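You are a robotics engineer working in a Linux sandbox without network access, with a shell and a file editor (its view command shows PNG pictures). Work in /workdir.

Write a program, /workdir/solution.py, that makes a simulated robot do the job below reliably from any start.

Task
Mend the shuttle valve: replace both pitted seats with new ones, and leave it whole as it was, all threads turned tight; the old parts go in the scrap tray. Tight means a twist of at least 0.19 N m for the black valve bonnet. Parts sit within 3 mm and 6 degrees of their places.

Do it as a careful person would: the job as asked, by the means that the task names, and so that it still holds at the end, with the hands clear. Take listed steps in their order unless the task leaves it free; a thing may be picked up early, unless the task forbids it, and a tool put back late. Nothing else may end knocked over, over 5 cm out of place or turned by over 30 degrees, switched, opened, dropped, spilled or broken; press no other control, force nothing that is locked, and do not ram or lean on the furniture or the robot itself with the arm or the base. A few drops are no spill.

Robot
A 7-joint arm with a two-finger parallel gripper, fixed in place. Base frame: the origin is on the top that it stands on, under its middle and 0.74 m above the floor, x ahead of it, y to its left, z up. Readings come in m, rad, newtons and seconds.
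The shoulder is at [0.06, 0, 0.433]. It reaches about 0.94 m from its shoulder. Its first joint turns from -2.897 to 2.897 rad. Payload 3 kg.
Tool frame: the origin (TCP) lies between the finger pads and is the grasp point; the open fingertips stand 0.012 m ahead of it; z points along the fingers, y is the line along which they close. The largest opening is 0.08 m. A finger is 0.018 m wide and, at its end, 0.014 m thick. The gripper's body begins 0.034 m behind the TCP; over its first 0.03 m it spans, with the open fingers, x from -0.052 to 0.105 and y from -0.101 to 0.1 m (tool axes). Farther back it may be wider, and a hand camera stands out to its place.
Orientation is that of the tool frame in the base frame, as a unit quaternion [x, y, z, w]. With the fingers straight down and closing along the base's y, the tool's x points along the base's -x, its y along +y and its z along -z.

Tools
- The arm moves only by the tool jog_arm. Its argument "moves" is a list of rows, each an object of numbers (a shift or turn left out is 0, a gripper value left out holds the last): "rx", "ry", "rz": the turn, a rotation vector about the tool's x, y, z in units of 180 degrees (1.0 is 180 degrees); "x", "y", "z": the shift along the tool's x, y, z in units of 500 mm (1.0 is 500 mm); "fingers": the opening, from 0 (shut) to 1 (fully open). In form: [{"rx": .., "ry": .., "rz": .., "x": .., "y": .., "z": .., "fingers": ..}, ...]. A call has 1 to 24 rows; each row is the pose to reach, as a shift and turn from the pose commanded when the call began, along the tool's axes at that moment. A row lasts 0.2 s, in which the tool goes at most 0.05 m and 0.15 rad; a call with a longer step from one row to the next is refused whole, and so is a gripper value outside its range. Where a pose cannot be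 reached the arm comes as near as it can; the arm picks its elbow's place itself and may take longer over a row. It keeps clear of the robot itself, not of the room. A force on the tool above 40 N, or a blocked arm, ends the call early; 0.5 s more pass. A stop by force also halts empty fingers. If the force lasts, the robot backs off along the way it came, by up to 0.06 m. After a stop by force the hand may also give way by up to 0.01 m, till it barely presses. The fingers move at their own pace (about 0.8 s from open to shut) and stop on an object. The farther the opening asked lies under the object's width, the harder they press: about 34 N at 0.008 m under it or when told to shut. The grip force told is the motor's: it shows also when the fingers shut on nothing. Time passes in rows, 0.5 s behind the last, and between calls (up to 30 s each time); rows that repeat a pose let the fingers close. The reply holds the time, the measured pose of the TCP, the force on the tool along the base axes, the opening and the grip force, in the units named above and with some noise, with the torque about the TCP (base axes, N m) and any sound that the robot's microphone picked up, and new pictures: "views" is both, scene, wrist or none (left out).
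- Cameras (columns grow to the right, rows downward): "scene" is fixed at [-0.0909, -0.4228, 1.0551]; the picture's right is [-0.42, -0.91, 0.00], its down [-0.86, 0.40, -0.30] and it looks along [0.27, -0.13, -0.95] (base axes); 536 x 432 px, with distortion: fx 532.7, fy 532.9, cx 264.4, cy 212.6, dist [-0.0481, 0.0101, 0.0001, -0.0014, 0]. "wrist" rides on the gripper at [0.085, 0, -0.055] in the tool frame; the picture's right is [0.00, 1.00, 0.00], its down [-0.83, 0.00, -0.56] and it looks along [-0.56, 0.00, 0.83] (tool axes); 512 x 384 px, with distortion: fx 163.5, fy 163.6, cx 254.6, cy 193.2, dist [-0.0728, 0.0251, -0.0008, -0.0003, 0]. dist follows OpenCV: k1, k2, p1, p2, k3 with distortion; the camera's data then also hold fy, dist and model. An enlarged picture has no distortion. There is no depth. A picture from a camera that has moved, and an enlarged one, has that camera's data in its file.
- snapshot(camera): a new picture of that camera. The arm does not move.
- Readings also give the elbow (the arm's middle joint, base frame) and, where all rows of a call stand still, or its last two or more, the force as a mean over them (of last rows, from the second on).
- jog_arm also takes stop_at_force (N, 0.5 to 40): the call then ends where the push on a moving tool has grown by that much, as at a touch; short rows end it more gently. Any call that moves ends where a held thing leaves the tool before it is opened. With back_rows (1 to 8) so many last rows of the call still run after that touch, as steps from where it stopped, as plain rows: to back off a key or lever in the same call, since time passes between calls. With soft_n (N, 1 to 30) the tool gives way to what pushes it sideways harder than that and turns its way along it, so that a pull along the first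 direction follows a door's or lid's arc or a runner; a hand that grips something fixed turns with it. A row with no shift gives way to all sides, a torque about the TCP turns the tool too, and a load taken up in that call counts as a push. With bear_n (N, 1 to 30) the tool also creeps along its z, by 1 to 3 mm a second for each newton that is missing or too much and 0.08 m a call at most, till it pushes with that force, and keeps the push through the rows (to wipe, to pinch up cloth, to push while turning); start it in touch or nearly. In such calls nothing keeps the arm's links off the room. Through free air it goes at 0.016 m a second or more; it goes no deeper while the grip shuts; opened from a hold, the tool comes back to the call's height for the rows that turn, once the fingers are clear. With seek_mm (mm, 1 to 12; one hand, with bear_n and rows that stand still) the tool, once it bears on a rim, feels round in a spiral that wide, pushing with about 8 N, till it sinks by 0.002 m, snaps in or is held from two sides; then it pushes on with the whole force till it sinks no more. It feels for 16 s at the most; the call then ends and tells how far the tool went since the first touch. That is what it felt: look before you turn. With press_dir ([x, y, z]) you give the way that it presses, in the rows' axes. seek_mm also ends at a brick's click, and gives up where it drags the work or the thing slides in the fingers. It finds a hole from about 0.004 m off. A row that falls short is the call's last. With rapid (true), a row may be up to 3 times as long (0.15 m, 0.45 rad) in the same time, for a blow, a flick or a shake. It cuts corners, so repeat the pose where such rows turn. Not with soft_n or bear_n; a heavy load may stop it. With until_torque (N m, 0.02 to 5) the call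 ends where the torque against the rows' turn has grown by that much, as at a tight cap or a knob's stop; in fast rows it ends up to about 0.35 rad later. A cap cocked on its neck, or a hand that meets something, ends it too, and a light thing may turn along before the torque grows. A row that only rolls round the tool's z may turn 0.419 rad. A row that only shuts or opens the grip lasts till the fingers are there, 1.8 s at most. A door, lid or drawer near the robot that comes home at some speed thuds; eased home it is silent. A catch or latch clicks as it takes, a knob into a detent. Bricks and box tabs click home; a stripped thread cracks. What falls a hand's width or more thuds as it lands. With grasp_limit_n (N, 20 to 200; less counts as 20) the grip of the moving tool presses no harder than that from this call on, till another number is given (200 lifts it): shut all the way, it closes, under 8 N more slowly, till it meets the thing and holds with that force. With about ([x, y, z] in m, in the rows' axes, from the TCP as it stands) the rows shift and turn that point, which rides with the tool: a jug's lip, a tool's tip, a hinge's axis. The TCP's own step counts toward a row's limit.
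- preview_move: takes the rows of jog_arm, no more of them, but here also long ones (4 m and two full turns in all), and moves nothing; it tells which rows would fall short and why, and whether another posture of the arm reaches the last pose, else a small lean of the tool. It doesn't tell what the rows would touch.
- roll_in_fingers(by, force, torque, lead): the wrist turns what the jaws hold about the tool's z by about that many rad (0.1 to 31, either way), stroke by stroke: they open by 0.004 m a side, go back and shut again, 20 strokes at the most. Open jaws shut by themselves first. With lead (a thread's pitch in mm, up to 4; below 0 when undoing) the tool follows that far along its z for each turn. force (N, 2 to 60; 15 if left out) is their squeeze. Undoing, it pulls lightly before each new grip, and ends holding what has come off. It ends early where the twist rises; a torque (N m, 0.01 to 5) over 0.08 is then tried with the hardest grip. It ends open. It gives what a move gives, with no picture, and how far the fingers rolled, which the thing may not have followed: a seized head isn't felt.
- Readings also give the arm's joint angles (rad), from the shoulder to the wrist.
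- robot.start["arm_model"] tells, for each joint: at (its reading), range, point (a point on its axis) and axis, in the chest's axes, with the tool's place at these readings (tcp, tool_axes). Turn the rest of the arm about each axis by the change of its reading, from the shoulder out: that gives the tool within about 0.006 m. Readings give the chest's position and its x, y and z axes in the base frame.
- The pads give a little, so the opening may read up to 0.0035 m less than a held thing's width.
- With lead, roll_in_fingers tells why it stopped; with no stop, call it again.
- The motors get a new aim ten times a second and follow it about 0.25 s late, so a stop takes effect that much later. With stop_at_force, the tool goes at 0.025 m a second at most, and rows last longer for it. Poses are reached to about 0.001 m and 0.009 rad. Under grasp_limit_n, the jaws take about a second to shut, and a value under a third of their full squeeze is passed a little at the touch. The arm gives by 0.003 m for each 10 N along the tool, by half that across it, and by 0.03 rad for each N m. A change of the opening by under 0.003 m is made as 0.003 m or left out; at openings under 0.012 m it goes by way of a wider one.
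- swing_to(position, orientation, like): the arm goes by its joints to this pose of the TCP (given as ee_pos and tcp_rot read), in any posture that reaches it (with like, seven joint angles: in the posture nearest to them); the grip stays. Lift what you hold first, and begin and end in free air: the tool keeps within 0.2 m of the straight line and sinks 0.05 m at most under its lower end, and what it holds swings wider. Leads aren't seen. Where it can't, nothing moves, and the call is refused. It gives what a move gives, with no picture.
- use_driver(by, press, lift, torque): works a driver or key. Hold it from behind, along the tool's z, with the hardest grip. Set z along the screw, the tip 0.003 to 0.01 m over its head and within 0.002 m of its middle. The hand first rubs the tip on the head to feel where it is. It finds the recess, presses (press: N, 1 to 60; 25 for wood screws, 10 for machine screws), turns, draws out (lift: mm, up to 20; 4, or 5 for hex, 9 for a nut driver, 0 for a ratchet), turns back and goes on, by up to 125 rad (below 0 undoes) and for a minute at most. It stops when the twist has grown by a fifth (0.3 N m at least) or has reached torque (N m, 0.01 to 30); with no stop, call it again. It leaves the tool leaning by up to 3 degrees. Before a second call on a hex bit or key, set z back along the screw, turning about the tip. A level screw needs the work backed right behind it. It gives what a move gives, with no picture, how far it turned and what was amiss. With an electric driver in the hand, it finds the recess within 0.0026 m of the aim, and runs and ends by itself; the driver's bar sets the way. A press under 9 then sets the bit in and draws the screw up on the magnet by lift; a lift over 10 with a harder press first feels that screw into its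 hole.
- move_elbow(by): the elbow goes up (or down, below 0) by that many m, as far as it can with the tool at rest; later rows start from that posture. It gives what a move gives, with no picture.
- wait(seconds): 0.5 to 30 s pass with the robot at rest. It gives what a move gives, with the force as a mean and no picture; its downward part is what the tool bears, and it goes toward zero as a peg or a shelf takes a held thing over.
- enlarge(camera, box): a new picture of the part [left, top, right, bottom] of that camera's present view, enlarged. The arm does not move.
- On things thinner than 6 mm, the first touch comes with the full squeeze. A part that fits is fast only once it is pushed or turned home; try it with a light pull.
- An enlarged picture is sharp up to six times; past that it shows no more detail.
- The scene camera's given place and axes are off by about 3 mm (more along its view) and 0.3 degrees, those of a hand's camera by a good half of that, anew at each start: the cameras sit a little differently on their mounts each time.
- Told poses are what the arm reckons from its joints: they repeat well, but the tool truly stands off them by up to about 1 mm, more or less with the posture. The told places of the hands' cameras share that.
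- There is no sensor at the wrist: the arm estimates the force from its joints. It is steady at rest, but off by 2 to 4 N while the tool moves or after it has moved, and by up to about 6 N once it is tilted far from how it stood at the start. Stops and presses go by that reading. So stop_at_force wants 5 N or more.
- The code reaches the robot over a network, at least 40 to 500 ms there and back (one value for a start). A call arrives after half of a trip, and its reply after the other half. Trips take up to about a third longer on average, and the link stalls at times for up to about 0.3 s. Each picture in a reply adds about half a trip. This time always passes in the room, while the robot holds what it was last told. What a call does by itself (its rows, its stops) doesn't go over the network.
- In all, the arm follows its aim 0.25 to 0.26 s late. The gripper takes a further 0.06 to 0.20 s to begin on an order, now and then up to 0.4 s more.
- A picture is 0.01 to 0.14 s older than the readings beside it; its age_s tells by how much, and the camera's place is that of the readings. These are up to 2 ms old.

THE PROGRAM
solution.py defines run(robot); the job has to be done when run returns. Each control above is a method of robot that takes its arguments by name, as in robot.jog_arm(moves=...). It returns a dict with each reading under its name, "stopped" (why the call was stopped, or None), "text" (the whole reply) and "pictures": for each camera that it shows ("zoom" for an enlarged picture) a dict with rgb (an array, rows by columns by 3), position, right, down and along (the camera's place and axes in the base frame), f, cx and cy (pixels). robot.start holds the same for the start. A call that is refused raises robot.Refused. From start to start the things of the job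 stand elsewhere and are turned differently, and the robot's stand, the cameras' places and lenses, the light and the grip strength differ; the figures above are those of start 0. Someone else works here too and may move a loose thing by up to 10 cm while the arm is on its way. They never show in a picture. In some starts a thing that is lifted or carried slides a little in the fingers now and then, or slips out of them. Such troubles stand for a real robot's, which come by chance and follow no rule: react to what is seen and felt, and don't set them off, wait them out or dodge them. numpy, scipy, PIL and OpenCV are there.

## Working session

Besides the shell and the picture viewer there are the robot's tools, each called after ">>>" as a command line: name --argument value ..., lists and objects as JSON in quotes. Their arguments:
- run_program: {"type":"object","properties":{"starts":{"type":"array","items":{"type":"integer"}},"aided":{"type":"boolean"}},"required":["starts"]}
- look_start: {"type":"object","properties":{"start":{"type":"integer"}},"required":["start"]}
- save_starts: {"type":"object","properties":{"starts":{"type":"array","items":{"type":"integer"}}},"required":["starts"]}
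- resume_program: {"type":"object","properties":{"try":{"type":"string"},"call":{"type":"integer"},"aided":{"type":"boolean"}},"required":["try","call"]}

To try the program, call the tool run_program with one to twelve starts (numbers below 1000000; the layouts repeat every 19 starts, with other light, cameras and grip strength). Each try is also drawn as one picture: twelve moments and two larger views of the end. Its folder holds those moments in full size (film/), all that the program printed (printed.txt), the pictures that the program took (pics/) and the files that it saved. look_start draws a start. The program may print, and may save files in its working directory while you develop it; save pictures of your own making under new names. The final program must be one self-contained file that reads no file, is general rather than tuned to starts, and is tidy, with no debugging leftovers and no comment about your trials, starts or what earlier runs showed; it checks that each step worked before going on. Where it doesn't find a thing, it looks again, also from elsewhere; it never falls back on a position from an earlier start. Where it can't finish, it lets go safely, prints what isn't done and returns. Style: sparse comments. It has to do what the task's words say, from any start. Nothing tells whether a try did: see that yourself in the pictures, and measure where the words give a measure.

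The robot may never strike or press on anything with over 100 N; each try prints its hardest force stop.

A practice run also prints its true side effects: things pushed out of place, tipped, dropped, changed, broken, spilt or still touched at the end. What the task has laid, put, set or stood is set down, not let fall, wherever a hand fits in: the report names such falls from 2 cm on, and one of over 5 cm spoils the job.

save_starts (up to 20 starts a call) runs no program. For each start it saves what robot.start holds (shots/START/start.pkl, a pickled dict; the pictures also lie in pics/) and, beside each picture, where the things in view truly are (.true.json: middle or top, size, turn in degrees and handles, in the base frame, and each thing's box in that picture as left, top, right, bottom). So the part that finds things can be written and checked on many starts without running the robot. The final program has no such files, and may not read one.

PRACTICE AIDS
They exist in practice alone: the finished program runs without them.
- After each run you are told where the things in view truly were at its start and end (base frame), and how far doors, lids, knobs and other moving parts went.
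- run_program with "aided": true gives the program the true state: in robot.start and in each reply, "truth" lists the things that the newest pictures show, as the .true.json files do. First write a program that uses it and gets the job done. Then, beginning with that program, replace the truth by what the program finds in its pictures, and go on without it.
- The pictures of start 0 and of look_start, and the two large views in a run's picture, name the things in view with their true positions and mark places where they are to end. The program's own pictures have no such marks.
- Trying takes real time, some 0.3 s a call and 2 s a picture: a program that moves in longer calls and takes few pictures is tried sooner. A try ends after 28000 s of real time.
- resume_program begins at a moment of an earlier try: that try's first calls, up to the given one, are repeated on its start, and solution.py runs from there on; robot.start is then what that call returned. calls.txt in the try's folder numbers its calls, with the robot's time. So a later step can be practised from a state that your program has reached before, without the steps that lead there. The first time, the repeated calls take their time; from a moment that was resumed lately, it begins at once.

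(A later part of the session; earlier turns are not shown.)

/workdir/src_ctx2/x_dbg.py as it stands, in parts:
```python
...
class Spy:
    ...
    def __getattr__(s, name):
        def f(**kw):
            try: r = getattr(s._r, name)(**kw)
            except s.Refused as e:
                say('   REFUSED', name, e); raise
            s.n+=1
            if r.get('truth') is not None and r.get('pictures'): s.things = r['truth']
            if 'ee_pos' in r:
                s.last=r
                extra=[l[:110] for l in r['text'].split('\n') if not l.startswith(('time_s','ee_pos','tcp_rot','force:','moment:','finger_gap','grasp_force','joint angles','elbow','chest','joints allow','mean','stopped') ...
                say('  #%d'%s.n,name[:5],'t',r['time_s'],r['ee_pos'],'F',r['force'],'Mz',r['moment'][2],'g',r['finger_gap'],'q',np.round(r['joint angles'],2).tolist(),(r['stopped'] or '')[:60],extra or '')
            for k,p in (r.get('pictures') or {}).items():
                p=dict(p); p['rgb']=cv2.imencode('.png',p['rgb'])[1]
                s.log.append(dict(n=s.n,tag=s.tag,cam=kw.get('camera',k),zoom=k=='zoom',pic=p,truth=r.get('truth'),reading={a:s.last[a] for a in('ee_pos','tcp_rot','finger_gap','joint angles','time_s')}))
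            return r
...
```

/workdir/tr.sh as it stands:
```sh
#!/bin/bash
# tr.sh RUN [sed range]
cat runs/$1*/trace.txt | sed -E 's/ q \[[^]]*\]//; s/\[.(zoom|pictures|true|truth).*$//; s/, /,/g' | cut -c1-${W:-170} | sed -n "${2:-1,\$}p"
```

```bash
cd /workdir && for s in 4 5 6; do echo "--- $s"; grep -n -B4 -A3 "above 40\|over 40\|40 N" runs/021_start$s/trace.txt | sed -E 's/, /,/g' | cut -c1-250; done; grep -h "stopped in\|stopped" runs/021_*/trace.txt | sed -E 's/.*\] (stopped.*)/\1/; s/row [0-9]+/row N/' | sort | uniq -c
```

```text
--- 4
278-== lower   
279-  #245 jog_a t 429.7 [0.309,0.2547,0.1914] F [0.9,1.0,-3.0] Mz -0.02 g 0.0358 q [0.69,0.02,0.1,2.86,-0.02,0.27,-1.45]  
280-  #246 jog_a t 435.3 [0.3093,0.255,0.1443] F [1.2,0.3,-3.7] Mz -0.07 g 0.0358 q [0.78,0.21,0.0,2.83,-0.05,0.11,-1.43]  
281-  #247 jog_a t 437.5 [0.31,0.255,0.1311] F [1.9,-0.1,-3.3] Mz -0.11 g 0.0358 q [0.78,0.26,0.0,2.81,-0.06,0.06,-1.42]  
282:  #248 jog_a t 439.2 [0.3099,0.2557,0.1281] F [2.3,-0.1,-3.6] Mz -0.02 g 0.0358 q [0.79,0.28,-0.0,2.81,-0.06,0.06,-1.42] stopped in row 4: the force on the tool passed its limit at  ['stops so far: 1,the hardest at 40 N']
283:  #249 wait t 440.5 [0.3099,0.2557,0.1281] F [2.0,-0.6,-2.9] Mz -0.01 g 0.0358 q [0.79,0.28,-0.0,2.81,-0.06,0.06,-1.42]  ['stops so far: 1,the hardest at 40 N']
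284-== let_go bonnet 
285:  #250 jog_a t 441.7 [0.31,0.2557,0.1281] F [2.0,-0.7,0.5] Mz -0.02 g 0.0499 q [0.79,0.28,-0.0,2.81,-0.06,0.06,-1.42]  ['stops so far: 1,the hardest at 40 N']
286:  #251 jog_a t 443.4 [0.3095,0.2548,0.1881] F [0.6,1.8,0.4] Mz -0.11 g 0.0499 q [0.75,0.03,0.04,2.86,-0.02,0.26,-1.45]  ['stops so far: 1,the hardest at 40 N']
287-     match BONNET sup 0.65 foot [310.2,255.1,59.8] d [0.7,0.1,-0.2] tilt 0.0 yaw -50.0 g/b 1.02 
288:  #253 jog_a t 445.9 [0.3096,0.2556,0.2182] F [0.9,0.3,-0.7] Mz -0.04 g 0.0499 q [0.75,-0.08,0.05,2.86,-0.0,0.37,-1.47]  ['stops so far: 1,the hardest at 40 N']
289-== reach 
290:  #254 jog_a t 447.1 [0.3098,0.2556,0.218] F [0.7,0.1,-1.0] Mz -0.06 g 0.056 q [0.75,-0.08,0.05,2.86,-0.0,0.37,-1.47]  ['stops so far: 1,the hardest at 40 N']
291:  #255 swing t 448.1 [0.3106,0.2554,0.2126] F [0.6,-0.9,-0.4] Mz -0.03 g 0.056 q [0.75,-0.06,0.05,2.86,-0.0,0.35,-1.47]  ['stops so far: 1,the hardest at 40 N']
292:  #256 wait t 449.4 [0.3104,0.2555,0.2127] F [0.9,-0.7,-0.5] Mz -0.05 g 0.056 q [0.75,-0.06,0.05,2.86,-0.0,0.35,-1.47]  ['stops so far: 1,the hardest at 40 N']
293-     match BONNET sup 0.68 foot [310.1,255.4,59.7] d [-0.1,0.2,-0.0] tilt 0.0 yaw -49.9 g/b 1.02 
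294:  #258 jog_a t 452.0 [0.3104,0.2557,0.1777] F [0.8,-0.2,-0.2] Mz -0.13 g 0.056 q [0.74,0.08,0.05,2.85,-0.01,0.22,-1.46]  ['stops so far: 1,the hardest at 40 N']
295-     match BONNET sup 0.66 foot [310.1,255.5,59.6] d [0.1,0.2,-0.1] tilt 0.0 yaw -50.0 g/b 1.00 
296:  #260 jog_a t 454.1 [0.3103,0.2556,0.1778] F [0.9,-0.3,-0.2] Mz -0.12 g 0.056 q [0.74,0.08,0.05,2.85,-0.02,0.22,-1.46]  ['stops so far: 1,the hardest at 40 N']
297:  #261 jog_a t 458.2 [0.3105,0.2557,0.1278] F [1.1,0.7,0.0] Mz -0.06 g 0.056 q [0.76,0.28,0.01,2.81,-0.07,0.05,-1.42]  ['stops so far: 1,the hardest at 40 N']
298-== screw_down
299:  #262 jog_a t 460.4 [0.31,0.2554,0.1278] F [0.6,0.1,0.8] Mz -0.13 g 0.0358 q [0.76,0.28,0.02,2.81,-0.07,0.05,-1.42]  ['stops so far: 1,the hardest at 40 N']
300:  #263 jog_a t 464.2 [0.3099,0.2555,0.1273] F [1.9,0.0,-0.5] Mz -0.17 g 0.0358 q [1.2,0.31,-0.23,2.76,0.71,0.1,0.1]  ['stops so far: 1,the hardest at 40 N']
301:  #264 jog_a t 468.6 [0.3097,0.2558,0.1271] F [-1.1,1.1,0.0] Mz -0.14 g 0.0358 q [0.76,0.28,0.02,2.81,-0.07,0.05,-1.42]  ['stops so far: 1,the hardest at 40 N']
302:  #265 jog_a t 472.4 [0.3106,0.2557,0.1266] F [1.0,1.2,-1.0] Mz -0.22 g 0.0358 q [1.2,0.31,-0.23,2.76,0.72,0.1,0.08]  ['stops so far: 1,the hardest at 40 N']
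303:  #266 jog_a t 476.5 [0.3098,0.2558,0.1267] F [-2.8,1.4,0.4] Mz -0.04 g 0.0358 q [0.77,0.29,0.01,2.81,-0.06,0.05,-1.43]  ['stops so far: 1,the hardest at 40 N']
304:  #267 jog_a t 480.3 [0.3102,0.2557,0.1262] F [1.8,0.4,0.1] Mz -0.3 g 0.0358 q [1.22,0.32,-0.25,2.75,0.76,0.11,0.05]  ['stops so far: 1,the hardest at 40 N']
305:  #268 jog_a t 484.7 [0.3099,0.2553,0.1258] F [-0.3,0.3,-1.0] Mz -0.22 g 0.0358 q [0.79,0.29,0.01,2.81,0.01,0.04,-1.48]  ['stops so far: 1,the hardest at 40 N']
306:  #269 jog_a t 488.4 [0.3098,0.2554,0.1253] F [1.3,0.0,0.9] Mz -0.22 g 0.0358 q [1.23,0.32,-0.25,2.75,0.77,0.11,0.06]  ['stops so far: 1,the hardest at 40 N']
307:  #270 jog_a t 492.6 [0.3101,0.2551,0.1253] F [0.2,-2.6,1.5] Mz -0.07 g 0.0358 q [0.81,0.29,-0.01,2.81,0.01,0.04,-1.47]  ['stops so far: 1,the hardest at 40 N']
308:  #271 jog_a t 496.4 [0.3096,0.2553,0.1249] F [-2.6,0.5,0.2] Mz -0.03 g 0.0358 q [1.22,0.32,-0.24,2.75,0.78,0.11,0.04]  ['stops so far: 1,the hardest at 40 N']
309:  #272 jog_a t 500.6 [0.3098,0.2554,0.1252] F [-2.7,1.6,0.6] Mz -0.22 g 0.0358 q [0.79,0.29,0.0,2.8,0.0,0.05,-1.48]  ['stops so far: 1,the hardest at 40 N']
310:  #273 jog_a t 504.4 [0.31,0.2554,0.1247] F [1.9,1.3,0.2] Mz -0.09 g 0.0358 q [1.22,0.32,-0.24,2.75,0.78,0.11,0.04]  ['stops so far: 1,the hardest at 40 N']
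311:  #274 jog_a t 508.6 [0.3096,0.2557,0.1245] F [-2.4,1.8,-0.2] Mz -0.22 g 0.0358 q [0.81,0.29,-0.01,2.8,0.0,0.04,-1.47]  ['stops so far: 1,the hardest at 40 N']
312:  #275 jog_a t 512.4 [0.3105,0.2557,0.1239] F [0.3,1.1,0.7] Mz -0.2 g 0.0358 q [1.21,0.33,-0.24,2.75,0.78,0.11,0.04]  ['stops so far: 1,the hardest at 40 N']
313:  #276 jog_a t 517.4 [0.3101,0.2556,0.1238] F [-0.7,1.3,-0.2] Mz -0.11 g 0.0358 q [0.78,0.3,0.02,2.8,0.01,0.04,-1.48]  ['stops so far: 1,the hardest at 40 N']
314:  #277 jog_a t 521.1 [0.3102,0.2556,0.1233] F [1.6,0.1,0.4] Mz -0.36 g 0.0358 q [1.21,0.33,-0.23,2.75,0.79,0.1,0.04]  ['stops so far: 1,the hardest at 40 N']
315:  #278 jog_a t 526.3 [0.31,0.2554,0.1232] F [1.3,-1.1,0.5] Mz -0.24 g 0.0358 q [0.81,0.3,-0.0,2.8,0.02,0.04,-1.49]  ['stops so far: 1,the hardest at 40 N']
316:  #279 jog_a t 530.0 [0.3101,0.2554,0.1227] F [1.5,-0.4,0.1] Mz -0.27 g 0.0358 q [1.21,0.33,-0.23,2.74,0.8,0.11,0.03]  ['stops so far: 1,the hardest at 40 N']
317:  #280 jog_a t 535.7 [0.3099,0.2554,0.1239] F [-1.6,-1.8,2.4] Mz -0.17 g 0.0358 q [0.81,0.3,-0.01,2.8,0.01,0.04,-1.48]  ['stops so far: 1,the hardest at 40 N']
318:  #281 jog_a t 539.4 [0.3098,0.2556,0.1234] F [1.4,-0.1,3.5] Mz -0.15 g 0.0358 q [1.22,0.33,-0.23,2.75,0.79,0.1,0.03]  ['stops so far: 1,the hardest at 40 N']
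319:  #282 jog_a t 543.8 [0.3098,0.2557,0.1221] F [1.3,1.0,0.4] Mz -0.09 g 0.0358 q [0.82,0.3,-0.01,2.8,0.03,0.04,-1.49]  ['stops so far: 1,the hardest at 40 N']
320:  #283 jog_a t 545.0 [0.3098,0.2557,0.1221] F [1.6,0.5,-0.1] Mz -0.21 g 0.0358 q [0.84,0.3,-0.02,2.8,0.09,0.04,-1.38]  ['stops so far: 1,the hardest at 40 N']
321:  #284 jog_a t 546.9 [0.3099,0.2557,0.122] F [2.2,0.1,-1.0] Mz -0.27 g 0.0358 q [0.86,0.3,-0.03,2.8,0.14,0.04,-1.28]  ['stops so far: 1,the hardest at 40 N']
322:  #285 jog_a t 548.1 [0.3099,0.2558,0.122] F [2.1,-0.1,-2.9] Mz -0.12 g 0.0358 q [0.89,0.3,-0.04,2.8,0.2,0.04,-1.18]  ['stops so far: 1,the hardest at 40 N']
323:  #286 jog_a t 549.2 [0.3099,0.2558,0.122] F [0.3,-1.0,-2.9] Mz -0.14 g 0.0358 q [0.91,0.3,-0.04,2.79,0.26,0.05,-1.07]  ['stops so far: 1,the hardest at 40 N']
324:  #287 jog_a t 550.4 [0.31,0.2558,0.1219] F [1.3,-0.2,-3.8] Mz -0.14 g 0.0358 q [0.93,0.31,-0.06,2.79,0.32,0.05,-0.96]  ['stops so far: 1,the hardest at 40 N']
325:  #288 jog_a t 551.6 [0.31,0.2558,0.1219] F [2.0,1.3,-4.7] Mz -0.16 g 0.0358 q [0.96,0.31,-0.07,2.79,0.38,0.05,-0.85]  ['stops so far: 1,the hardest at 40 N']
326:  #289 jog_a t 552.7 [0.31,0.2558,0.1219] F [0.6,0.1,-4.1] Mz -0.03 g 0.0358 q [0.98,0.31,-0.08,2.78,0.43,0.06,-0.74]  ['stops so far: 1,the hardest at 40 N']
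327:  #290 jog_a t 553.9 [0.31,0.2558,0.1218] F [2.3,0.9,-4.0] Mz -0.22 g 0.0358 q [1.01,0.31,-0.09,2.78,0.48,0.06,-0.64]  ['stops so far: 1,the hardest at 40 N']
328:  #291 jog_a t 555.1 [0.3101,0.2558,0.1218] F [1.0,0.2,-3.9] Mz -0.14 g 0.0358 q [1.04,0.32,-0.11,2.77,0.53,0.07,-0.52]  ['stops so far: 1,the hardest at 40 N']
329:  #292 jog_a t 556.3 [0.3101,0.2558,0.1218] F [1.4,-0.2,-3.8] Mz -0.14 g 0.0358 q [1.09,0.32,-0.15,2.76,0.63,0.08,-0.45]  ['stops so far: 1,the hardest at 40 N']
330:  #293 jog_a t 557.5 [0.3101,0.2557,0.1217] F [0.7,-0.4,-5.3] Mz -0.17 g 0.0358 q [1.12,0.32,-0.17,2.76,0.68,0.09,-0.34]  ['stops so far: 1,the hardest at 40 N']
331:  #294 jog_a t 558.6 [0.3101,0.2557,0.1217] F [2.1,-0.2,-5.2] Mz -0.16 g 0.0358 q [1.15,0.33,-0.19,2.75,0.72,0.09,-0.22]  ['stops so far: 1,the hardest at 40 N']
332:  #295 jog_a t 559.8 [0.3101,0.2557,0.1217] F [1.3,-0.1,-6.1] Mz -0.23 g 0.0358 q [1.18,0.33,-0.21,2.75,0.76,0.1,-0.1]  ['stops so far: 1,the hardest at 40 N']
333:  #296 jog_a t 561.0 [0.3102,0.2556,0.1217] F [1.0,-0.5,-3.8] Mz -0.1 g 0.0358 q [1.21,0.34,-0.23,2.74,0.8,0.1,0.02]  ['stops so far: 1,the hardest at 40 N']
334:  #297 jog_a t 567.4 [0.3102,0.2552,0.1237] F [-0.2,-1.0,3.2] Mz -0.21 g 0.0358 q [0.81,0.3,-0.0,2.8,0.02,0.04,-1.49]  ['stops so far: 1,the hardest at 40 N']
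335:  #298 jog_a t 568.6 [0.3101,0.2552,0.1237] F [0.6,0.4,3.4] Mz -0.14 g 0.0358 q [0.83,0.3,-0.01,2.8,0.08,0.04,-1.38]  ['stops so far: 1,the hardest at 40 N']
336:  #299 jog_a t 569.8 [0.3101,0.2551,0.1236] F [0.0,-0.4,2.0] Mz -0.07 g 0.0358 q [0.85,0.3,-0.02,2.8,0.14,0.04,-1.28]  ['stops so far: 1,the hardest at 40 N']
337:  #300 jog_a t 570.9 [0.31,0.2551,0.1236] F [-0.3,0.0,2.0] Mz -0.17 g 0.0358 q [0.87,0.3,-0.03,2.8,0.2,0.04,-1.18]  ['stops so far: 1,the hardest at 40 N']
338:  #301 jog_a t 572.1 [0.31,0.2551,0.1236] F [0.2,-0.1,3.3] Mz -0.14 g 0.0358 q [0.9,0.3,-0.04,2.8,0.26,0.05,-1.07]  ['stops so far: 1,the hardest at 40 N']
339:  #302 jog_a t 573.3 [0.3099,0.2552,0.1235] F [0.3,0.6,2.6] Mz -0.3 g 0.0358 q [0.92,0.3,-0.05,2.79,0.31,0.05,-0.96]  ['stops so far: 1,the hardest at 40 N']
340:  #303 jog_a t 574.4 [0.3099,0.2552,0.1235] F [0.1,1.2,3.3] Mz -0.21 g 0.0358 q [0.95,0.3,-0.06,2.79,0.37,0.05,-0.85]  ['stops so far: 1,the hardest at 40 N']
341:  #304 jog_a t 575.6 [0.3098,0.2552,0.1234] F [-0.1,0.3,1.6] Mz -0.19 g 0.0358 q [0.98,0.3,-0.08,2.79,0.43,0.06,-0.74]  ['stops so far: 1,the hardest at 40 N']
342:  #305 jog_a t 576.8 [0.3098,0.2552,0.1234] F [0.4,2.2,3.5] Mz -0.18 g 0.0358 q [1.0,0.31,-0.09,2.78,0.48,0.06,-0.64]  ['stops so far: 1,the hardest at 40 N']
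343:  #306 jog_a t 578.0 [0.3098,0.2552,0.1234] F [0.5,0.8,4.1] Mz -0.22 g 0.0358 q [1.03,0.31,-0.11,2.78,0.53,0.07,-0.52]  ['stops so far: 1,the hardest at 40 N']
344:  #307 jog_a t 579.1 [0.3097,0.2553,0.1233] F [0.6,0.3,2.4] Mz -0.13 g 0.0358 q [1.06,0.31,-0.13,2.77,0.58,0.07,-0.41]  ['stops so far: 1,the hardest at 40 N']
345:  #308 jog_a t 580.3 [0.3097,0.2553,0.1233] F [-0.5,0.4,2.5] Mz 0.0 g 0.0358 q [1.09,0.31,-0.14,2.77,0.63,0.08,-0.3]  ['stops so far: 1,the hardest at 40 N']
346:  #309 jog_a t 581.5 [0.3097,0.2553,0.1233] F [-2.3,0.3,3.4] Mz 0.06 g 0.0358 q [1.12,0.32,-0.16,2.76,0.67,0.08,-0.19]  ['stops so far: 1,the hardest at 40 N']
347:  #310 jog_a t 582.7 [0.3097,0.2554,0.1232] F [-4.1,2.5,3.2] Mz 0.07 g 0.0358 q [1.18,0.32,-0.21,2.75,0.76,0.1,-0.11]  ['stops so far: 1,the hardest at 40 N']
348:  #311 jog_a t 583.9 [0.3097,0.2554,0.1232] F [-2.9,1.6,4.6] Mz 0.14 g 0.0358 q [1.21,0.33,-0.23,2.75,0.79,0.11,0.01]  ['stops so far: 1,the hardest at 40 N']
349:  #312 jog_a t 588.4 [0.3101,0.2552,0.1225] F [1.7,0.0,-0.1] Mz -0.22 g 0.0362 q [0.77,0.3,0.01,2.8,-0.06,0.04,-1.43]  ['stops so far: 1,the hardest at 40 N']
350:  #313 jog_a t 590.2 [0.3097,0.256,0.1225] F [-3.3,0.9,1.5] Mz 0.34 g 0.0381 q [0.83,0.3,-0.01,2.8,0.06,0.04,-1.38]  ['stops so far: 1,the hardest at 40 N']
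351:  #314 jog_a t 591.4 [0.31,0.2559,0.1225] F [0.2,1.2,0.8] Mz -0.13 g 0.056 q [0.83,0.3,-0.01,2.8,0.06,0.04,-1.37]  ['stops so far: 1,the hardest at 40 N']
352:  #315 jog_a t 592.9 [0.3101,0.2553,0.1778] F [0.2,0.1,-1.9] Mz -0.24 g 0.056 q [0.86,0.08,-0.06,2.85,0.01,0.22,-1.33]  ['stops so far: 1,the hardest at 40 N']
353-     match BONNET sup 0.60 foot [310.0,255.1,53.8] d [-0.1,-0.4,-0.2] tilt 0.0 yaw -50.0 g/b 1.02 
354:  #317 jog_a t 595.4 [0.31,0.2553,0.2276] F [0.3,0.5,-1.5] Mz -0.21 g 0.056 q [0.85,-0.12,-0.06,2.86,-0.02,0.4,-1.31]  ['stops so far: 1,the hardest at 40 N']
355-== review 
356:  #318 swing t 597.6 [0.5179,0.2516,0.2819] F [0.2,0.1,0.9] Mz -0.23 g 0.056 q [0.51,0.24,-0.0,2.13,-0.01,1.0,-0.66]  ['stops so far: 1,the hardest at 40 N']
357:  #319 swing t 599.8 [0.6645,0.136,0.3397] F [2.3,-0.2,-1.8] Mz -0.24 g 0.056 q [0.22,0.6,0.01,1.4,-0.0,1.59,0.0]  ['stops so far: 1,the hardest at 40 N']
358:  #320 wait t 601.0 [0.6645,0.136,0.3398] F [2.6,-0.6,-2.1] Mz -0.24 g 0.056 q [0.22,0.6,0.01,1.4,-0.0,1.59,-0.0]  ['stops so far: 1,the hardest at 40 N']
359-     match SEAT sup 0.70 foot [829.2,160.5,3.5] d [-0.8,1.3,-0.0] tilt 0.0 yaw -103.8 g/b 1.77 
360-     match SEAT sup 0.62 foot [811.5,193.4,3.4] d [-1.5,0.5,0.0] tilt 0.0 yaw 166.7 g/b 1.72 
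--- 5
278-== lower   
279-  #245 jog_a t 489.9 [0.1949,0.3601,0.1919] F [0.5,-0.9,-0.6] Mz 0.05 g 0.0358 q [1.11,0.07,0.1,2.77,-0.02,0.3,0.71]  
280-  #246 jog_a t 495.7 [0.1949,0.3601,0.1446] F [-0.6,-2.4,-2.4] Mz 0.02 g 0.0358 q [1.2,0.25,0.01,2.74,-0.02,0.15,0.7]  
281-  #247 jog_a t 498.1 [0.195,0.3601,0.1309] F [-1.8,0.0,-3.2] Mz 0.02 g 0.0358 q [1.2,0.3,0.01,2.73,-0.02,0.11,0.71]  
282:  #248 jog_a t 500.0 [0.1948,0.3601,0.1287] F [-0.6,0.1,-3.1] Mz -0.05 g 0.036 q [1.2,0.31,0.01,2.73,-0.02,0.1,0.71] stopped in row 4: the force on the tool passed its limit at  ['stops so far: 1,the hardest at 40 N']
283:  #249 wait t 501.5 [0.1948,0.3601,0.1287] F [-0.7,0.1,-3.7] Mz 0.01 g 0.036 q [1.2,0.31,0.01,2.73,-0.02,0.1,0.7]  ['stops so far: 1,the hardest at 40 N']
284-== let_go bonnet 
285:  #250 jog_a t 502.9 [0.1949,0.3602,0.1288] F [0.0,0.0,0.7] Mz -0.07 g 0.0499 q [1.2,0.31,0.01,2.73,-0.02,0.1,0.71]  ['stops so far: 1,the hardest at 40 N']
286:  #251 jog_a t 504.9 [0.1948,0.3597,0.1881] F [-1.5,-0.1,-1.0] Mz 0.02 g 0.0499 q [1.18,0.09,0.03,2.77,-0.01,0.28,0.7]  ['stops so far: 1,the hardest at 40 N']
287-     match BONNET sup 0.65 foot [195.1,359.6,59.9] d [-0.3,-0.6,-0.1] tilt 0.0 yaw -150.2 g/b 1.00 
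288:  #253 jog_a t 508.1 [0.1945,0.3593,0.2185] F [-1.6,-0.1,-1.2] Mz -0.21 g 0.0499 q [1.18,-0.02,0.04,2.78,0.0,0.38,0.69]  ['stops so far: 1,the hardest at 40 N']
289-== reach 
290:  #254 jog_a t 509.6 [0.1946,0.3596,0.2184] F [-1.5,-0.3,-1.2] Mz -0.21 g 0.0559 q [1.18,-0.02,0.04,2.78,0.0,0.38,0.69]  ['stops so far: 1,the hardest at 40 N']
291:  #255 swing t 513.6 [0.1952,0.3598,0.2133] F [-1.0,0.2,0.4] Mz -0.03 g 0.0559 q [1.14,-0.0,0.07,2.78,-0.0,0.37,-1.4]  ['stops so far: 1,the hardest at 40 N']
292:  #256 wait t 515.1 [0.1952,0.3598,0.2133] F [-1.0,0.2,0.4] Mz -0.02 g 0.0559 q [1.14,-0.0,0.07,2.78,-0.0,0.37,-1.4]  ['stops so far: 1,the hardest at 40 N']
293-     match BONNET sup 0.63 foot [194.8,360.6,59.8] d [-0.3,1.0,-0.0] tilt 0.0 yaw -150.2 g/b 1.00 
294:  #258 jog_a t 518.2 [0.1948,0.3612,0.1777] F [-0.8,0.1,1.2] Mz 0.01 g 0.0559 q [1.14,0.13,0.07,2.76,-0.04,0.25,-1.37]  ['stops so far: 1,the hardest at 40 N']
295-     match BONNET sup 0.65 foot [194.8,360.9,59.8] d [0.0,0.3,-0.1] tilt 0.0 yaw -150.3 g/b 1.00 
296:  #260 jog_a t 520.8 [0.1946,0.3609,0.1777] F [-0.9,0.6,0.8] Mz 0.05 g 0.0559 q [1.14,0.13,0.07,2.76,-0.04,0.25,-1.37]  ['stops so far: 1,the hardest at 40 N']
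297:  #261 jog_a t 525.2 [0.1949,0.3606,0.1276] F [-0.9,-0.2,1.2] Mz 0.05 g 0.0559 q [1.19,0.31,0.01,2.73,-0.04,0.1,-1.37]  ['stops so far: 1,the hardest at 40 N']
298-== screw_down
299:  #262 jog_a t 527.6 [0.1942,0.3603,0.1277] F [-4.9,-1.8,1.9] Mz 0.09 g 0.036 q [1.19,0.31,0.01,2.73,-0.04,0.1,-1.37]  ['stops so far: 1,the hardest at 40 N']
< truncated lines 108-152 >
...,2.69,0.54,0.12,-0.31]  ['stops so far: 1,the hardest at 40 N']
345:  #308 jog_a t 653.4 [0.1952,0.3607,0.1226] F [1.9,-2.0,-1.3] Mz 0.04 g 0.036 q [1.55,0.35,-0.2,2.69,0.58,0.13,-0.19]  ['stops so far: 1,the hardest at 40 N']
346:  #309 jog_a t 654.8 [0.1953,0.3607,0.1225] F [1.6,-2.7,2.2] Mz 0.13 g 0.036 q [1.58,0.36,-0.22,2.68,0.62,0.13,-0.07]  ['stops so far: 1,the hardest at 40 N']
347:  #310 jog_a t 656.1 [0.1954,0.3606,0.1224] F [0.6,-4.5,-1.1] Mz 0.28 g 0.036 q [1.61,0.36,-0.25,2.68,0.66,0.14,0.05]  ['stops so far: 1,the hardest at 40 N']
348:  #311 jog_a t 657.5 [0.1955,0.3605,0.1224] F [2.0,-4.3,0.5] Mz 0.43 g 0.036 q [1.64,0.36,-0.27,2.68,0.7,0.15,0.16]  ['stops so far: 1,the hardest at 40 N']
349:  #312 jog_a t 663.0 [0.1946,0.3604,0.123] F [-2.5,-2.1,0.7] Mz -0.16 g 0.036 q [1.18,0.33,0.02,2.72,-0.05,0.09,-1.37]  ['stops so far: 1,the hardest at 40 N']
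350:  #313 jog_a t 664.9 [0.1941,0.3609,0.123] F [-1.8,-2.3,0.3] Mz 0.56 g 0.0379 q [1.2,0.33,0.01,2.72,-0.0,0.09,-1.27]  ['stops so far: 1,the hardest at 40 N']
351:  #314 jog_a t 666.3 [0.1949,0.3611,0.1228] F [-0.2,-0.8,-0.3] Mz -0.05 g 0.0559 q [1.21,0.33,0.01,2.72,0.01,0.09,-1.26]  ['stops so far: 1,the hardest at 40 N']
352:  #315 jog_a t 667.9 [0.1944,0.3607,0.1777] F [0.0,1.6,-1.2] Mz 0.08 g 0.0559 q [1.19,0.13,0.02,2.76,0.0,0.25,-1.25]  ['stops so far: 1,the hardest at 40 N']
353-     match BONNET sup 0.60 foot [194.6,360.1,53.8] d [-0.2,-0.8,-0.2] tilt 0.0 yaw -30.4 g/b 1.00 
354:  #317 jog_a t 670.8 [0.1945,0.3604,0.228] F [-0.9,-2.6,-0.7] Mz -0.08 g 0.0559 q [1.18,-0.05,0.03,2.78,0.01,0.42,-1.26]  ['stops so far: 1,the hardest at 40 N']
355-== review 
356:  #318 swing t 673.0 [0.2672,0.4813,0.2781] F [0.4,-2.4,-0.5] Mz -0.14 g 0.0559 q [1.16,0.25,0.0,2.12,0.01,1.0,-0.63]  ['stops so far: 1,the hardest at 40 N']
357:  #319 swing t 675.3 [0.3291,0.5448,0.3402] F [-1.7,0.8,-0.8] Mz 0.14 g 0.0559 q [1.1,0.56,0.01,1.47,-0.01,1.57,0.01]  ['stops so far: 1,the hardest at 40 N']
358:  #320 wait t 676.8 [0.3298,0.5451,0.3405] F [-1.9,0.7,-1.1] Mz 0.21 g 0.0559 q [1.1,0.56,0.01,1.46,-0.01,1.57,0.0]  ['stops so far: 1,the hardest at 40 N']
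359-     match SEAT sup 0.56 foot [331.5,522.7,3.6] d [2.2,0.7,-0.0] tilt 0.0 yaw 15.6 g/b 1.71 
360-     match SEAT sup 0.58 foot [327.8,567.4,3.9] d [0.7,-0.4,0.0] tilt 0.0 yaw 5.8 g/b 1.71 
--- 6
291-== lower   
292-  #257 jog_a t 396.5 [0.3921,0.1167,0.1907] F [-0.5,1.4,-3.2] Mz 0.16 g 0.036 q [0.44,0.01,-0.1,2.87,-0.01,0.26,-1.4]  
293-  #258 jog_a t 401.9 [0.3923,0.1163,0.144] F [-0.4,0.2,-2.3] Mz 0.16 g 0.036 q [0.33,0.21,0.0,2.84,-0.03,0.09,-1.39]  
294-  #259 jog_a t 403.9 [0.3925,0.1163,0.1311] F [0.1,1.8,-2.2] Mz 0.15 g 0.036 q [0.33,0.26,-0.0,2.83,-0.04,0.05,-1.38]  
295:  #260 jog_a t 405.3 [0.3929,0.1166,0.1283] F [-0.1,1.3,-2.9] Mz 0.12 g 0.036 q [0.33,0.27,-0.0,2.82,-0.04,0.04,-1.38] stopped in row 4: the force on the tool passed its limit at  ['stops so far: 1,the hardest at 40 N']
296:  #261 wait t 406.3 [0.3929,0.1166,0.1283] F [-0.2,1.1,-3.4] Mz 0.14 g 0.036 q [0.33,0.27,-0.0,2.82,-0.04,0.04,-1.38]  ['stops so far: 1,the hardest at 40 N']
297-== let_go bonnet 
298:  #262 jog_a t 407.3 [0.393,0.1167,0.1284] F [-0.5,1.0,0.0] Mz 0.12 g 0.05 q [0.33,0.27,-0.0,2.82,-0.04,0.04,-1.38]  ['stops so far: 1,the hardest at 40 N']
299:  #263 jog_a t 408.9 [0.3926,0.1165,0.1882] F [0.8,0.1,-2.0] Mz 0.11 g 0.05 q [0.31,0.02,0.03,2.87,-0.01,0.25,-1.4]  ['stops so far: 1,the hardest at 40 N']
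300-     match BONNET sup 0.64 foot [393.0,117.0,59.9] d [0.5,-0.3,-0.1] tilt 0.0 yaw -79.8 g/b 1.00 
301:  #265 jog_a t 410.9 [0.3924,0.1165,0.2181] F [0.8,0.8,-1.5] Mz 0.09 g 0.05 q [0.31,-0.1,0.03,2.88,0.0,0.36,-1.41]  ['stops so far: 1,the hardest at 40 N']
302-== reach 
303:  #266 jog_a t 411.8 [0.3923,0.1164,0.2181] F [0.8,0.8,-1.5] Mz 0.08 g 0.056 q [0.31,-0.1,0.03,2.88,0.0,0.36,-1.41]  ['stops so far: 1,the hardest at 40 N']
304:  #267 swing t 412.7 [0.3937,0.1169,0.213] F [0.5,2.2,0.2] Mz 0.3 g 0.056 q [0.31,-0.07,0.03,2.88,-0.0,0.34,-1.41]  ['stops so far: 1,the hardest at 40 N']
305:  #268 wait t 413.8 [0.3935,0.1169,0.213] F [0.5,2.2,0.2] Mz 0.3 g 0.056 q [0.31,-0.08,0.03,2.88,-0.0,0.34,-1.41]  ['stops so far: 1,the hardest at 40 N']
306-     match BONNET sup 0.62 foot [393.1,117.5,59.9] d [0.1,0.5,0.0] tilt 0.0 yaw -79.7 g/b 1.00 
307:  #270 jog_a t 415.9 [0.3938,0.1174,0.1782] F [0.4,2.4,1.1] Mz 0.09 g 0.056 q [0.3,0.07,0.03,2.86,-0.02,0.21,-1.39]  ['stops so far: 1,the hardest at 40 N']
308-     match BONNET sup 0.65 foot [393.0,117.1,60.0] d [-0.1,-0.4,0.0] tilt 0.0 yaw -79.9 g/b 1.00 
309:  #272 jog_a t 417.6 [0.3934,0.1176,0.1779] F [0.2,2.1,1.0] Mz 0.05 g 0.056 q [0.3,0.07,0.03,2.86,-0.02,0.21,-1.39]  ['stops so far: 1,the hardest at 40 N']
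310:  #273 jog_a t 421.6 [0.3935,0.1172,0.1279] F [-0.1,0.3,2.0] Mz 0.14 g 0.056 q [0.32,0.28,0.0,2.82,-0.06,0.04,-1.36]  ['stops so far: 1,the hardest at 40 N']
311-== screw_down
312:  #274 jog_a t 423.3 [0.393,0.1172,0.1275] F [0.5,0.7,1.9] Mz 0.12 g 0.036 q [0.32,0.28,0.0,2.82,-0.06,0.04,-1.36]  ['stops so far: 1,the hardest at 40 N']
313:  #275 jog_a t 426.9 [0.3932,0.1169,0.1273] F [0.0,1.6,1.1] Mz 0.14 g 0.036 q [0.74,0.3,-0.22,2.77,0.74,0.1,0.13]  ['stops so far: 1,the hardest at 40 N']
314:  #276 jog_a t 430.9 [0.393,0.117,0.1273] F [-1.4,-0.6,0.2] Mz -0.02 g 0.036 q [0.33,0.28,0.0,2.82,-0.0,0.04,-1.41]  ['stops so far: 1,the hardest at 40 N']
315:  #277 jog_a t 434.5 [0.3931,0.117,0.1268] F [-0.9,1.2,-0.4] Mz -0.06 g 0.036 q [0.76,0.31,-0.23,2.77,0.79,0.1,0.1]  ['stops so far: 1,the hardest at 40 N']
316:  #278 jog_a t 438.6 [0.393,0.117,0.1269] F [-1.0,1.7,0.9] Mz 0.11 g 0.036 q [0.31,0.28,0.01,2.82,-0.04,0.05,-1.38]  ['stops so far: 1,the hardest at 40 N']
317:  #279 jog_a t 442.2 [0.393,0.1171,0.1262] F [0.5,-0.3,-0.4] Mz 0.12 g 0.036 q [0.73,0.31,-0.21,2.77,0.78,0.09,0.1]  ['stops so far: 1,the hardest at 40 N']
318:  #280 jog_a t 446.2 [0.393,0.117,0.1263] F [1.8,-0.9,0.2] Mz 0.24 g 0.036 q [0.33,0.28,0.01,2.82,0.02,0.05,-1.43]  ['stops so far: 1,the hardest at 40 N']
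319:  #281 jog_a t 449.8 [0.3929,0.1171,0.1258] F [1.3,3.6,-0.9] Mz 0.11 g 0.036 q [0.76,0.31,-0.24,2.76,0.82,0.1,0.08]  ['stops so far: 1,the hardest at 40 N']
320:  #282 jog_a t 453.8 [0.3928,0.1171,0.1254] F [-0.4,-0.5,0.7] Mz 0.06 g 0.036 q [0.34,0.28,-0.0,2.82,-0.02,0.04,-1.39]  ['stops so far: 1,the hardest at 40 N']
321:  #283 jog_a t 457.3 [0.3931,0.1169,0.1249] F [0.1,-0.1,-0.2] Mz 0.2 g 0.036 q [0.74,0.31,-0.22,2.76,0.78,0.1,0.1]  ['stops so far: 1,the hardest at 40 N']
322:  #284 jog_a t 461.3 [0.3928,0.1174,0.1251] F [-1.6,2.8,0.2] Mz 0.04 g 0.036 q [0.36,0.29,-0.01,2.82,0.01,0.04,-1.42]  ['stops so far: 1,the hardest at 40 N']
323:  #285 jog_a t 464.9 [0.3932,0.1169,0.1249] F [0.3,1.9,2.1] Mz -0.01 g 0.036 q [0.77,0.32,-0.24,2.76,0.81,0.11,0.08]  ['stops so far: 1,the hardest at 40 N']
324:  #286 jog_a t 469.8 [0.3928,0.1168,0.1247] F [0.2,2.1,0.0] Mz 0.11 g 0.036 q [0.34,0.29,-0.01,2.82,-0.03,0.04,-1.38]  ['stops so far: 1,the hardest at 40 N']
325:  #287 jog_a t 473.4 [0.3928,0.117,0.1239] F [0.2,0.6,-0.5] Mz 0.11 g 0.036 q [0.73,0.32,-0.2,2.76,0.79,0.09,0.09]  ['stops so far: 1,the hardest at 40 N']
326:  #288 jog_a t 478.1 [0.3929,0.1168,0.1252] F [-2.0,1.2,1.7] Mz 0.01 g 0.036 q [0.33,0.28,0.0,2.82,-0.0,0.04,-1.41]  ['stops so far: 1,the hardest at 40 N']
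327:  #289 jog_a t 481.7 [0.3928,0.1169,0.1247] F [-1.4,1.1,5.5] Mz 0.16 g 0.036 q [0.75,0.32,-0.22,2.76,0.81,0.1,0.07]  ['stops so far: 1,the hardest at 40 N']
328:  #290 jog_a t 486.1 [0.3927,0.1175,0.1236] F [0.6,1.5,-2.2] Mz 0.15 g 0.036 q [0.34,0.29,-0.0,2.82,-0.04,0.03,-1.38]  ['stops so far: 1,the hardest at 40 N']
329:  #291 jog_a t 489.6 [0.3934,0.1165,0.1232] F [-0.4,0.4,0.3] Mz 0.07 g 0.036 q [0.72,0.32,-0.2,2.76,0.79,0.09,0.09]  ['stops so far: 1,the hardest at 40 N']
330:  #292 jog_a t 493.6 [0.3929,0.1167,0.1232] F [0.9,1.5,-1.0] Mz 0.16 g 0.036 q [0.35,0.3,-0.01,2.82,0.0,0.03,-1.4]  ['stops so far: 1,the hardest at 40 N']
331:  #293 jog_a t 497.2 [0.3929,0.1167,0.1227] F [0.6,0.2,0.1] Mz 0.21 g 0.036 q [0.75,0.33,-0.22,2.76,0.82,0.1,0.08]  ['stops so far: 1,the hardest at 40 N']
332:  #294 jog_a t 501.1 [0.3929,0.1166,0.123] F [-1.5,0.9,0.1] Mz 0.11 g 0.036 q [0.33,0.3,0.0,2.82,-0.04,0.04,-1.38]  ['stops so far: 1,the hardest at 40 N']
333:  #295 jog_a t 502.1 [0.3929,0.1166,0.123] F [0.2,1.9,-0.7] Mz 0.13 g 0.036 q [0.35,0.3,-0.0,2.82,0.02,0.04,-1.28]  ['stops so far: 1,the hardest at 40 N']
334:  #296 jog_a t 503.1 [0.3929,0.1166,0.1229] F [-0.1,2.4,0.5] Mz 0.09 g 0.036 q [0.4,0.3,-0.02,2.81,0.17,0.04,-1.23]  ['stops so far: 1,the hardest at 40 N']
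335:  #297 jog_a t 504.1 [0.3929,0.1167,0.1229] F [1.0,0.7,-1.1] Mz 0.13 g 0.036 q [0.42,0.3,-0.03,2.81,0.22,0.04,-1.13]  ['stops so far: 1,the hardest at 40 N']
336:  #298 jog_a t 505.1 [0.3929,0.1167,0.1228] F [0.1,0.1,-0.2] Mz 0.16 g 0.036 q [0.44,0.3,-0.03,2.81,0.28,0.04,-1.02]  ['stops so far: 1,the hardest at 40 N']
337:  #299 jog_a t 506.0 [0.3929,0.1167,0.1228] F [-0.2,2.3,0.5] Mz 0.09 g 0.036 q [0.46,0.3,-0.04,2.8,0.34,0.04,-0.92]  ['stops so far: 1,the hardest at 40 N']
338:  #300 jog_a t 507.0 [0.3929,0.1167,0.1228] F [-0.3,1.4,-0.6] Mz 0.01 g 0.036 q [0.49,0.3,-0.05,2.8,0.4,0.05,-0.81]  ['stops so far: 1,the hardest at 40 N']
339:  #301 jog_a t 508.0 [0.3929,0.1167,0.1227] F [-0.9,1.5,0.8] Mz 0.14 g 0.036 q [0.51,0.3,-0.06,2.8,0.46,0.05,-0.71]  ['stops so far: 1,the hardest at 40 N']
340:  #302 jog_a t 508.9 [0.3929,0.1167,0.1227] F [-0.3,1.7,-1.1] Mz 0.1 g 0.036 q [0.54,0.3,-0.08,2.79,0.52,0.05,-0.6]  ['stops so far: 1,the hardest at 40 N']
341:  #303 jog_a t 509.9 [0.3929,0.1167,0.1227] F [1.4,1.4,-0.7] Mz 0.18 g 0.036 q [0.56,0.31,-0.09,2.79,0.57,0.06,-0.49]  ['stops so far: 1,the hardest at 40 N']
342:  #304 jog_a t 511.0 [0.3929,0.1169,0.1226] F [-0.2,-0.3,-0.3] Mz 0.01 g 0.036 q [0.6,0.31,-0.11,2.78,0.62,0.06,-0.38]  ['stops so far: 1,the hardest at 40 N']
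343:  #305 jog_a t 512.0 [0.3929,0.1169,0.1226] F [0.2,0.1,0.2] Mz 0.14 g 0.036 q [0.62,0.31,-0.13,2.78,0.67,0.07,-0.26]  ['stops so far: 1,the hardest at 40 N']
344:  #306 jog_a t 513.0 [0.3929,0.1169,0.1226] F [-0.7,2.2,-0.2] Mz 0.06 g 0.036 q [0.65,0.32,-0.15,2.77,0.72,0.08,-0.15]  ['stops so far: 1,the hardest at 40 N']
345:  #307 jog_a t 514.0 [0.3929,0.1169,0.1225] F [-0.8,0.9,-1.0] Mz 0.14 g 0.036 q [0.68,0.32,-0.17,2.76,0.76,0.08,-0.04]  ['stops so far: 1,the hardest at 40 N']
346:  #308 jog_a t 514.9 [0.3929,0.1169,0.1225] F [-1.3,2.2,0.2] Mz 0.04 g 0.036 q [0.72,0.32,-0.19,2.76,0.8,0.09,0.08]  ['stops so far: 1,the hardest at 40 N']
347:  #309 jog_a t 518.9 [0.3929,0.1167,0.1227] F [0.4,1.5,-1.6] Mz 0.21 g 0.036 q [0.35,0.3,-0.0,2.82,0.0,0.03,-1.41]  ['stops so far: 1,the hardest at 40 N']
348:  #310 jog_a t 519.9 [0.3929,0.1167,0.1227] F [-0.4,1.5,-0.4] Mz 0.21 g 0.036 q [0.37,0.3,-0.01,2.82,0.07,0.03,-1.31]  ['stops so far: 1,the hardest at 40 N']
349:  #311 jog_a t 520.9 [0.3929,0.1167,0.1226] F [0.6,0.6,0.9] Mz 0.12 g 0.036 q [0.39,0.3,-0.02,2.82,0.13,0.03,-1.2]  ['stops so far: 1,the hardest at 40 N']
350:  #312 jog_a t 521.8 [0.3929,0.1167,0.1226] F [-1.1,0.7,-0.2] Mz -0.05 g 0.036 q [0.41,0.3,-0.02,2.81,0.19,0.03,-1.1]  ['stops so far: 1,the hardest at 40 N']
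351:  #313 jog_a t 522.8 [0.3928,0.1167,0.1225] F [0.3,1.8,0.0] Mz -0.02 g 0.036 q [0.43,0.3,-0.03,2.81,0.25,0.03,-1.0]  ['stops so far: 1,the hardest at 40 N']
352:  #314 jog_a t 523.8 [0.3928,0.1167,0.1225] F [1.4,2.4,-0.2] Mz 0.05 g 0.036 q [0.46,0.3,-0.04,2.81,0.31,0.04,-0.89]  ['stops so far: 1,the hardest at 40 N']
353:  #315 jog_a t 524.8 [0.3928,0.1168,0.1225] F [0.5,1.4,0.6] Mz 0.1 g 0.036 q [0.48,0.3,-0.05,2.8,0.37,0.04,-0.79]  ['stops so far: 1,the hardest at 40 N']
354:  #316 jog_a t 525.8 [0.3928,0.1168,0.1224] F [0.2,2.2,-1.0] Mz 0.09 g 0.036 q [0.51,0.3,-0.06,2.8,0.43,0.04,-0.68]  ['stops so far: 1,the hardest at 40 N']
355:  #317 jog_a t 527.5 [0.3928,0.1168,0.1224] F [0.6,0.6,-0.4] Mz 0.04 g 0.036 q [0.54,0.3,-0.08,2.79,0.48,0.05,-0.57]  ['stops so far: 1,the hardest at 40 N']
356:  #318 jog_a t 528.5 [0.3927,0.1168,0.1224] F [1.2,1.0,-4.6] Mz 0.04 g 0.036 q [0.59,0.31,-0.11,2.78,0.59,0.06,-0.5]  ['stops so far: 1,the hardest at 40 N']
357:  #319 jog_a t 529.5 [0.3927,0.1169,0.1223] F [-0.5,0.9,-4.5] Mz 0.14 g 0.036 q [0.62,0.31,-0.13,2.78,0.64,0.06,-0.39]  ['stops so far: 1,the hardest at 40 N']
358:  #320 jog_a t 530.5 [0.3927,0.1169,0.1223] F [-1.0,0.7,-5.5] Mz 0.14 g 0.036 q [0.65,0.32,-0.15,2.77,0.69,0.07,-0.28]  ['stops so far: 1,the hardest at 40 N']
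359:  #321 jog_a t 531.5 [0.3927,0.1169,0.1223] F [0.5,-0.2,-5.3] Mz 0.19 g 0.036 q [0.68,0.32,-0.17,2.77,0.73,0.08,-0.16]  ['stops so far: 1,the hardest at 40 N']
360:  #322 jog_a t 532.4 [0.3927,0.1169,0.1222] F [-1.4,0.3,-4.9] Mz 0.36 g 0.036 q [0.71,0.32,-0.19,2.76,0.77,0.09,-0.04]  ['stops so far: 1,the hardest at 40 N']
361:  #323 jog_a t 533.4 [0.3927,0.117,0.1222] F [0.6,-1.9,-5.4] Mz 0.42 g 0.036 q [0.74,0.33,-0.22,2.76,0.81,0.1,0.07]  ['stops so far: 1,the hardest at 40 N']
362:  #324 jog_a t 539.2 [0.3928,0.1174,0.1238] F [-1.3,0.9,4.3] Mz 0.05 g 0.036 q [0.31,0.29,0.01,2.82,-0.04,0.04,-1.38]  ['stops so far: 1,the hardest at 40 N']
363:  #325 jog_a t 540.6 [0.3928,0.1178,0.1234] F [-1.8,3.0,3.2] Mz 0.95 g 0.038 q [0.33,0.29,0.01,2.82,0.01,0.03,-1.29]  ['stops so far: 1,the hardest at 40 N']
364:  #326 jog_a t 542.0 [0.3928,0.1177,0.1234] F [0.3,0.7,0.8] Mz 0.16 g 0.056 q [0.33,0.29,0.01,2.82,0.0,0.03,-1.29]  ['stops so far: 1,the hardest at 40 N']
365:  #327 jog_a t 543.2 [0.3927,0.1169,0.1778] F [-0.6,1.4,-1.2] Mz 0.13 g 0.056 q [0.33,0.07,0.01,2.86,0.01,0.21,-1.27]  ['stops so far: 1,the hardest at 40 N']
366-     match BONNET sup 0.64 foot [392.6,117.1,53.9] d [-0.4,0.0,-0.1] tilt 0.0 yaw -80.2 g/b 1.00 
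367:  #329 jog_a t 545.2 [0.3925,0.1165,0.228] F [0.1,0.6,-2.0] Mz 0.06 g 0.056 q [0.33,-0.13,0.01,2.88,0.01,0.39,-1.27]  ['stops so far: 1,the hardest at 40 N']
368-== review 
369:  #330 swing t 547.1 [0.5433,0.1927,0.282] F [-0.3,0.7,-1.8] Mz 0.15 g 0.056 q [0.35,0.23,0.03,2.14,-0.0,0.99,-0.62]  ['stops so far: 1,the hardest at 40 N']
370:  #331 swing t 549.1 [0.6271,0.2515,0.3399] F [-0.9,0.7,-0.7] Mz 0.06 g 0.056 q [0.44,0.6,-0.03,1.39,0.01,1.6,-0.01]  ['stops so far: 1,the hardest at 40 N']
371:  #332 wait t 550.2 [0.6271,0.2512,0.3401] F [-1.0,0.6,-0.5] Mz 0.1 g 0.056 q [0.44,0.6,-0.03,1.39,0.01,1.6,-0.01]  ['stops so far: 1,the hardest at 40 N']
372-     match SEAT sup 0.71 foot [844.8,349.5,4.1] d [0.2,1.0,0.0] tilt 0.0 yaw -138.6 g/b 1.64 
373-     match SEAT sup 0.68 foot [806.2,316.8,4.1] d [-0.1,0.4,0.0] tilt 0.0 yaw -138.3 g/b 1.57 
     23 stopped in row N: the force on the tool changed by as much a 
      3 stopped in row N: the force on the tool passed its limit at  ['stops so far: 1, the hardest at 40 N']
      3 stopped in row N: the held thing left the tool; the commande 
```

```bash
cd /workdir && n=$(grep -n "#364 " runs/021_start9/trace.txt | cut -d: -f1); ./tr.sh 021_start9 "$n,\$" | cut -c1-150
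```

```text
sed: -e expression #1, char 1: unknown command: ','
```

```bash
cd /workdir && sed -i "s/'mean','stopped'))/'mean','stopped','stops so far'))/" src/x_dbg.py && cat > tr.sh <<'E'
#!/bin/bash
# tr.sh RUN [first call] [last call]
awk -v a=${2:-0} -v b=${3:-99999} '{ if ($1 ~ /^#[0-9]+$/) n=substr($1,2)+0; if (n>=a && n<=b) print }' runs/$1*/trace.txt | { [ -n "$Q" ] && cat || sed -E 's/ q \[[^]]*\]//'; } | sed -E 's/\[.(zoom|pictures|true|truth|stops so).*$//; s/, /,/g; s/ Mz [-0-9.]+//; s/ t [0-9.]+ / /; s/^ +/ /' | cut -c1-${W:-150}
E
./tr.sh 021_start9 364 400
```

```text
 #365 jog_a [0.5605,0.38,0.123] F [-0.2,-0.9,-0.6] g 0.0564  
 match BONNET sup 0.65 foot [560.4,379.5,-0.3] d [0.1,-0.1,-0.2] tilt 0.0 yaw -50.1 g/b 1.00 
 #367 jog_a [0.5605,0.3798,0.1128] F [1.9,0.6,-1.2] g 0.0564  
 #368 jog_a [0.5603,0.3793,0.0677] F [1.1,0.5,0.7] g 0.0564  
 #369 jog_a [0.5602,0.3792,0.0676] F [1.1,0.3,0.7] g 0.036  
 #370 jog_a [0.5595,0.3789,0.0824] F [1.3,0.6,-5.8] g 0.036  
 #371 jog_a [0.5597,0.3787,0.1437] F [-0.1,-1.0,-2.9] g 0.0 stopped in row 6: the held thing left the tool; the commande 
 #372 wait [0.5598,0.3789,0.1436] F [-0.2,-0.9,-2.5] g 0.0  
!! pick a part slipped out of the fingers
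== withdraw
 #373 jog_a [0.5597,0.3788,0.2003] F [0.9,1.4,-1.8] g 0.0  
== review 
== search bonnet
 #374 swing [0.5537,0.3743,0.3401] F [0.6,-1.3,-1.5] g 0.0  
 #375 wait [0.5537,0.3743,0.34] F [0.5,-1.3,-1.5] g 0.0  
 match BONNET sup 0.37 foot [536.0,309.2,20.5] d [12.2,-25.3,-1.3] tilt 91.2 yaw 142.9 g/b 0.97 ANY
 match BONNET sup 0.37 foot [536.2,309.7,19.8] d [-21.7,42.9,-1.6] tilt 90.8 yaw 143.1 g/b 0.97 ANY
 match BONNET sup 0.46 foot [532.4,304.7,20.0] d [28.1,-4.1,-1.9] tilt 91.3 yaw 140.0 g/b 0.97 ANY
 #380 swing [0.5443,0.3686,0.2153] F [1.4,-0.8,-2.6] g 0.0  
 #381 swing [0.4967,0.3348,0.13] F [0.9,0.5,-0.2] g 0.0  
 #382 wait [0.4968,0.3347,0.1298] F [0.9,0.6,-0.3] g 0.0  
 match BONNET sup 0.41 foot [532.8,305.9,19.4] d [-1.2,-0.7,-1.6] tilt 90.3 yaw 143.1 g/b 0.98 ANY
 #384 swing [0.5536,0.3751,0.3405] F [0.5,-0.2,-1.6] g 0.0  
 #385 wait [0.5537,0.375,0.3403] F [0.4,-0.1,-1.6] g 0.0  
 match BONNET sup 0.36 foot [477.0,355.4,21.4] d [-17.5,12.0,-1.3] tilt 92.3 yaw -40.2 g/b 0.98 ANY
 match BONNET sup 0.38 foot [537.9,310.7,19.9] d [34.7,-18.7,-0.9] tilt 90.0 yaw 143.1 g/b 0.97 ANY
 match BONNET sup 0.25 foot [523.9,260.2,-0.2] d [10.2,9.2,25.5] tilt 2.0 yaw 10.1 g/b 1.09 ANY
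 match BONNET sup 0.05 foot [181.2,335.4,20.8] d [40.6,-6.3,0.1] tilt 89.9 yaw 36.6 g/b 1.11 ANY
 match BONNET sup 0.33 foot [782.0,295.0,0.4] d [37.9,2.7,26.0] tilt 3.9 yaw 0.5 g/b 1.13 ANY
 match BONNET sup 0.36 foot [779.5,295.3,-0.6] d [-10.8,34.8,25.0] tilt 4.2 yaw 0.5 g/b 1.13 ANY
 match BONNET sup 0.13 foot [127.6,184.7,20.3] d [-46.9,-50.5,0.3] tilt 89.1 yaw 179.7 g/b 1.02 ANY
 match BONNET sup 0.37 foot [780.4,294.9,0.1] d [-46.7,2.7,25.7] tilt 4.2 yaw -0.1 g/b 1.13 ANY
 match BONNET sup 0.30 foot [780.1,298.0,0.1] d [7.1,-20.0,25.8] tilt 2.2 yaw 50.6 g/b 1.13 ANY
 match BONNET sup 0.54 foot [420.4,158.3,27.1] d [-22.1,-7.9,1.0] tilt 96.6 yaw -131.2 g/b 1.05 ANY
 #397 swing [0.3908,0.1247,0.1302] F [0.8,-0.2,-1.2] g 0.0  
 #398 wait [0.3911,0.125,0.1302] F [0.8,-0.3,-1.1] g 0.0  
 match BONNET sup 0.87 foot [363.8,93.1,19.3] d [10.6,-4.7,0.3] tilt 87.8 yaw 35.4 g/b 1.06 ANY
== pick bonnet 
!! pick the hand cannot get at the bonnet
== withdraw
 #400 jog_a [0.3906,0.1245,0.2] F [-0.3,0.6,-1.6] g 0.0  
== review 
```

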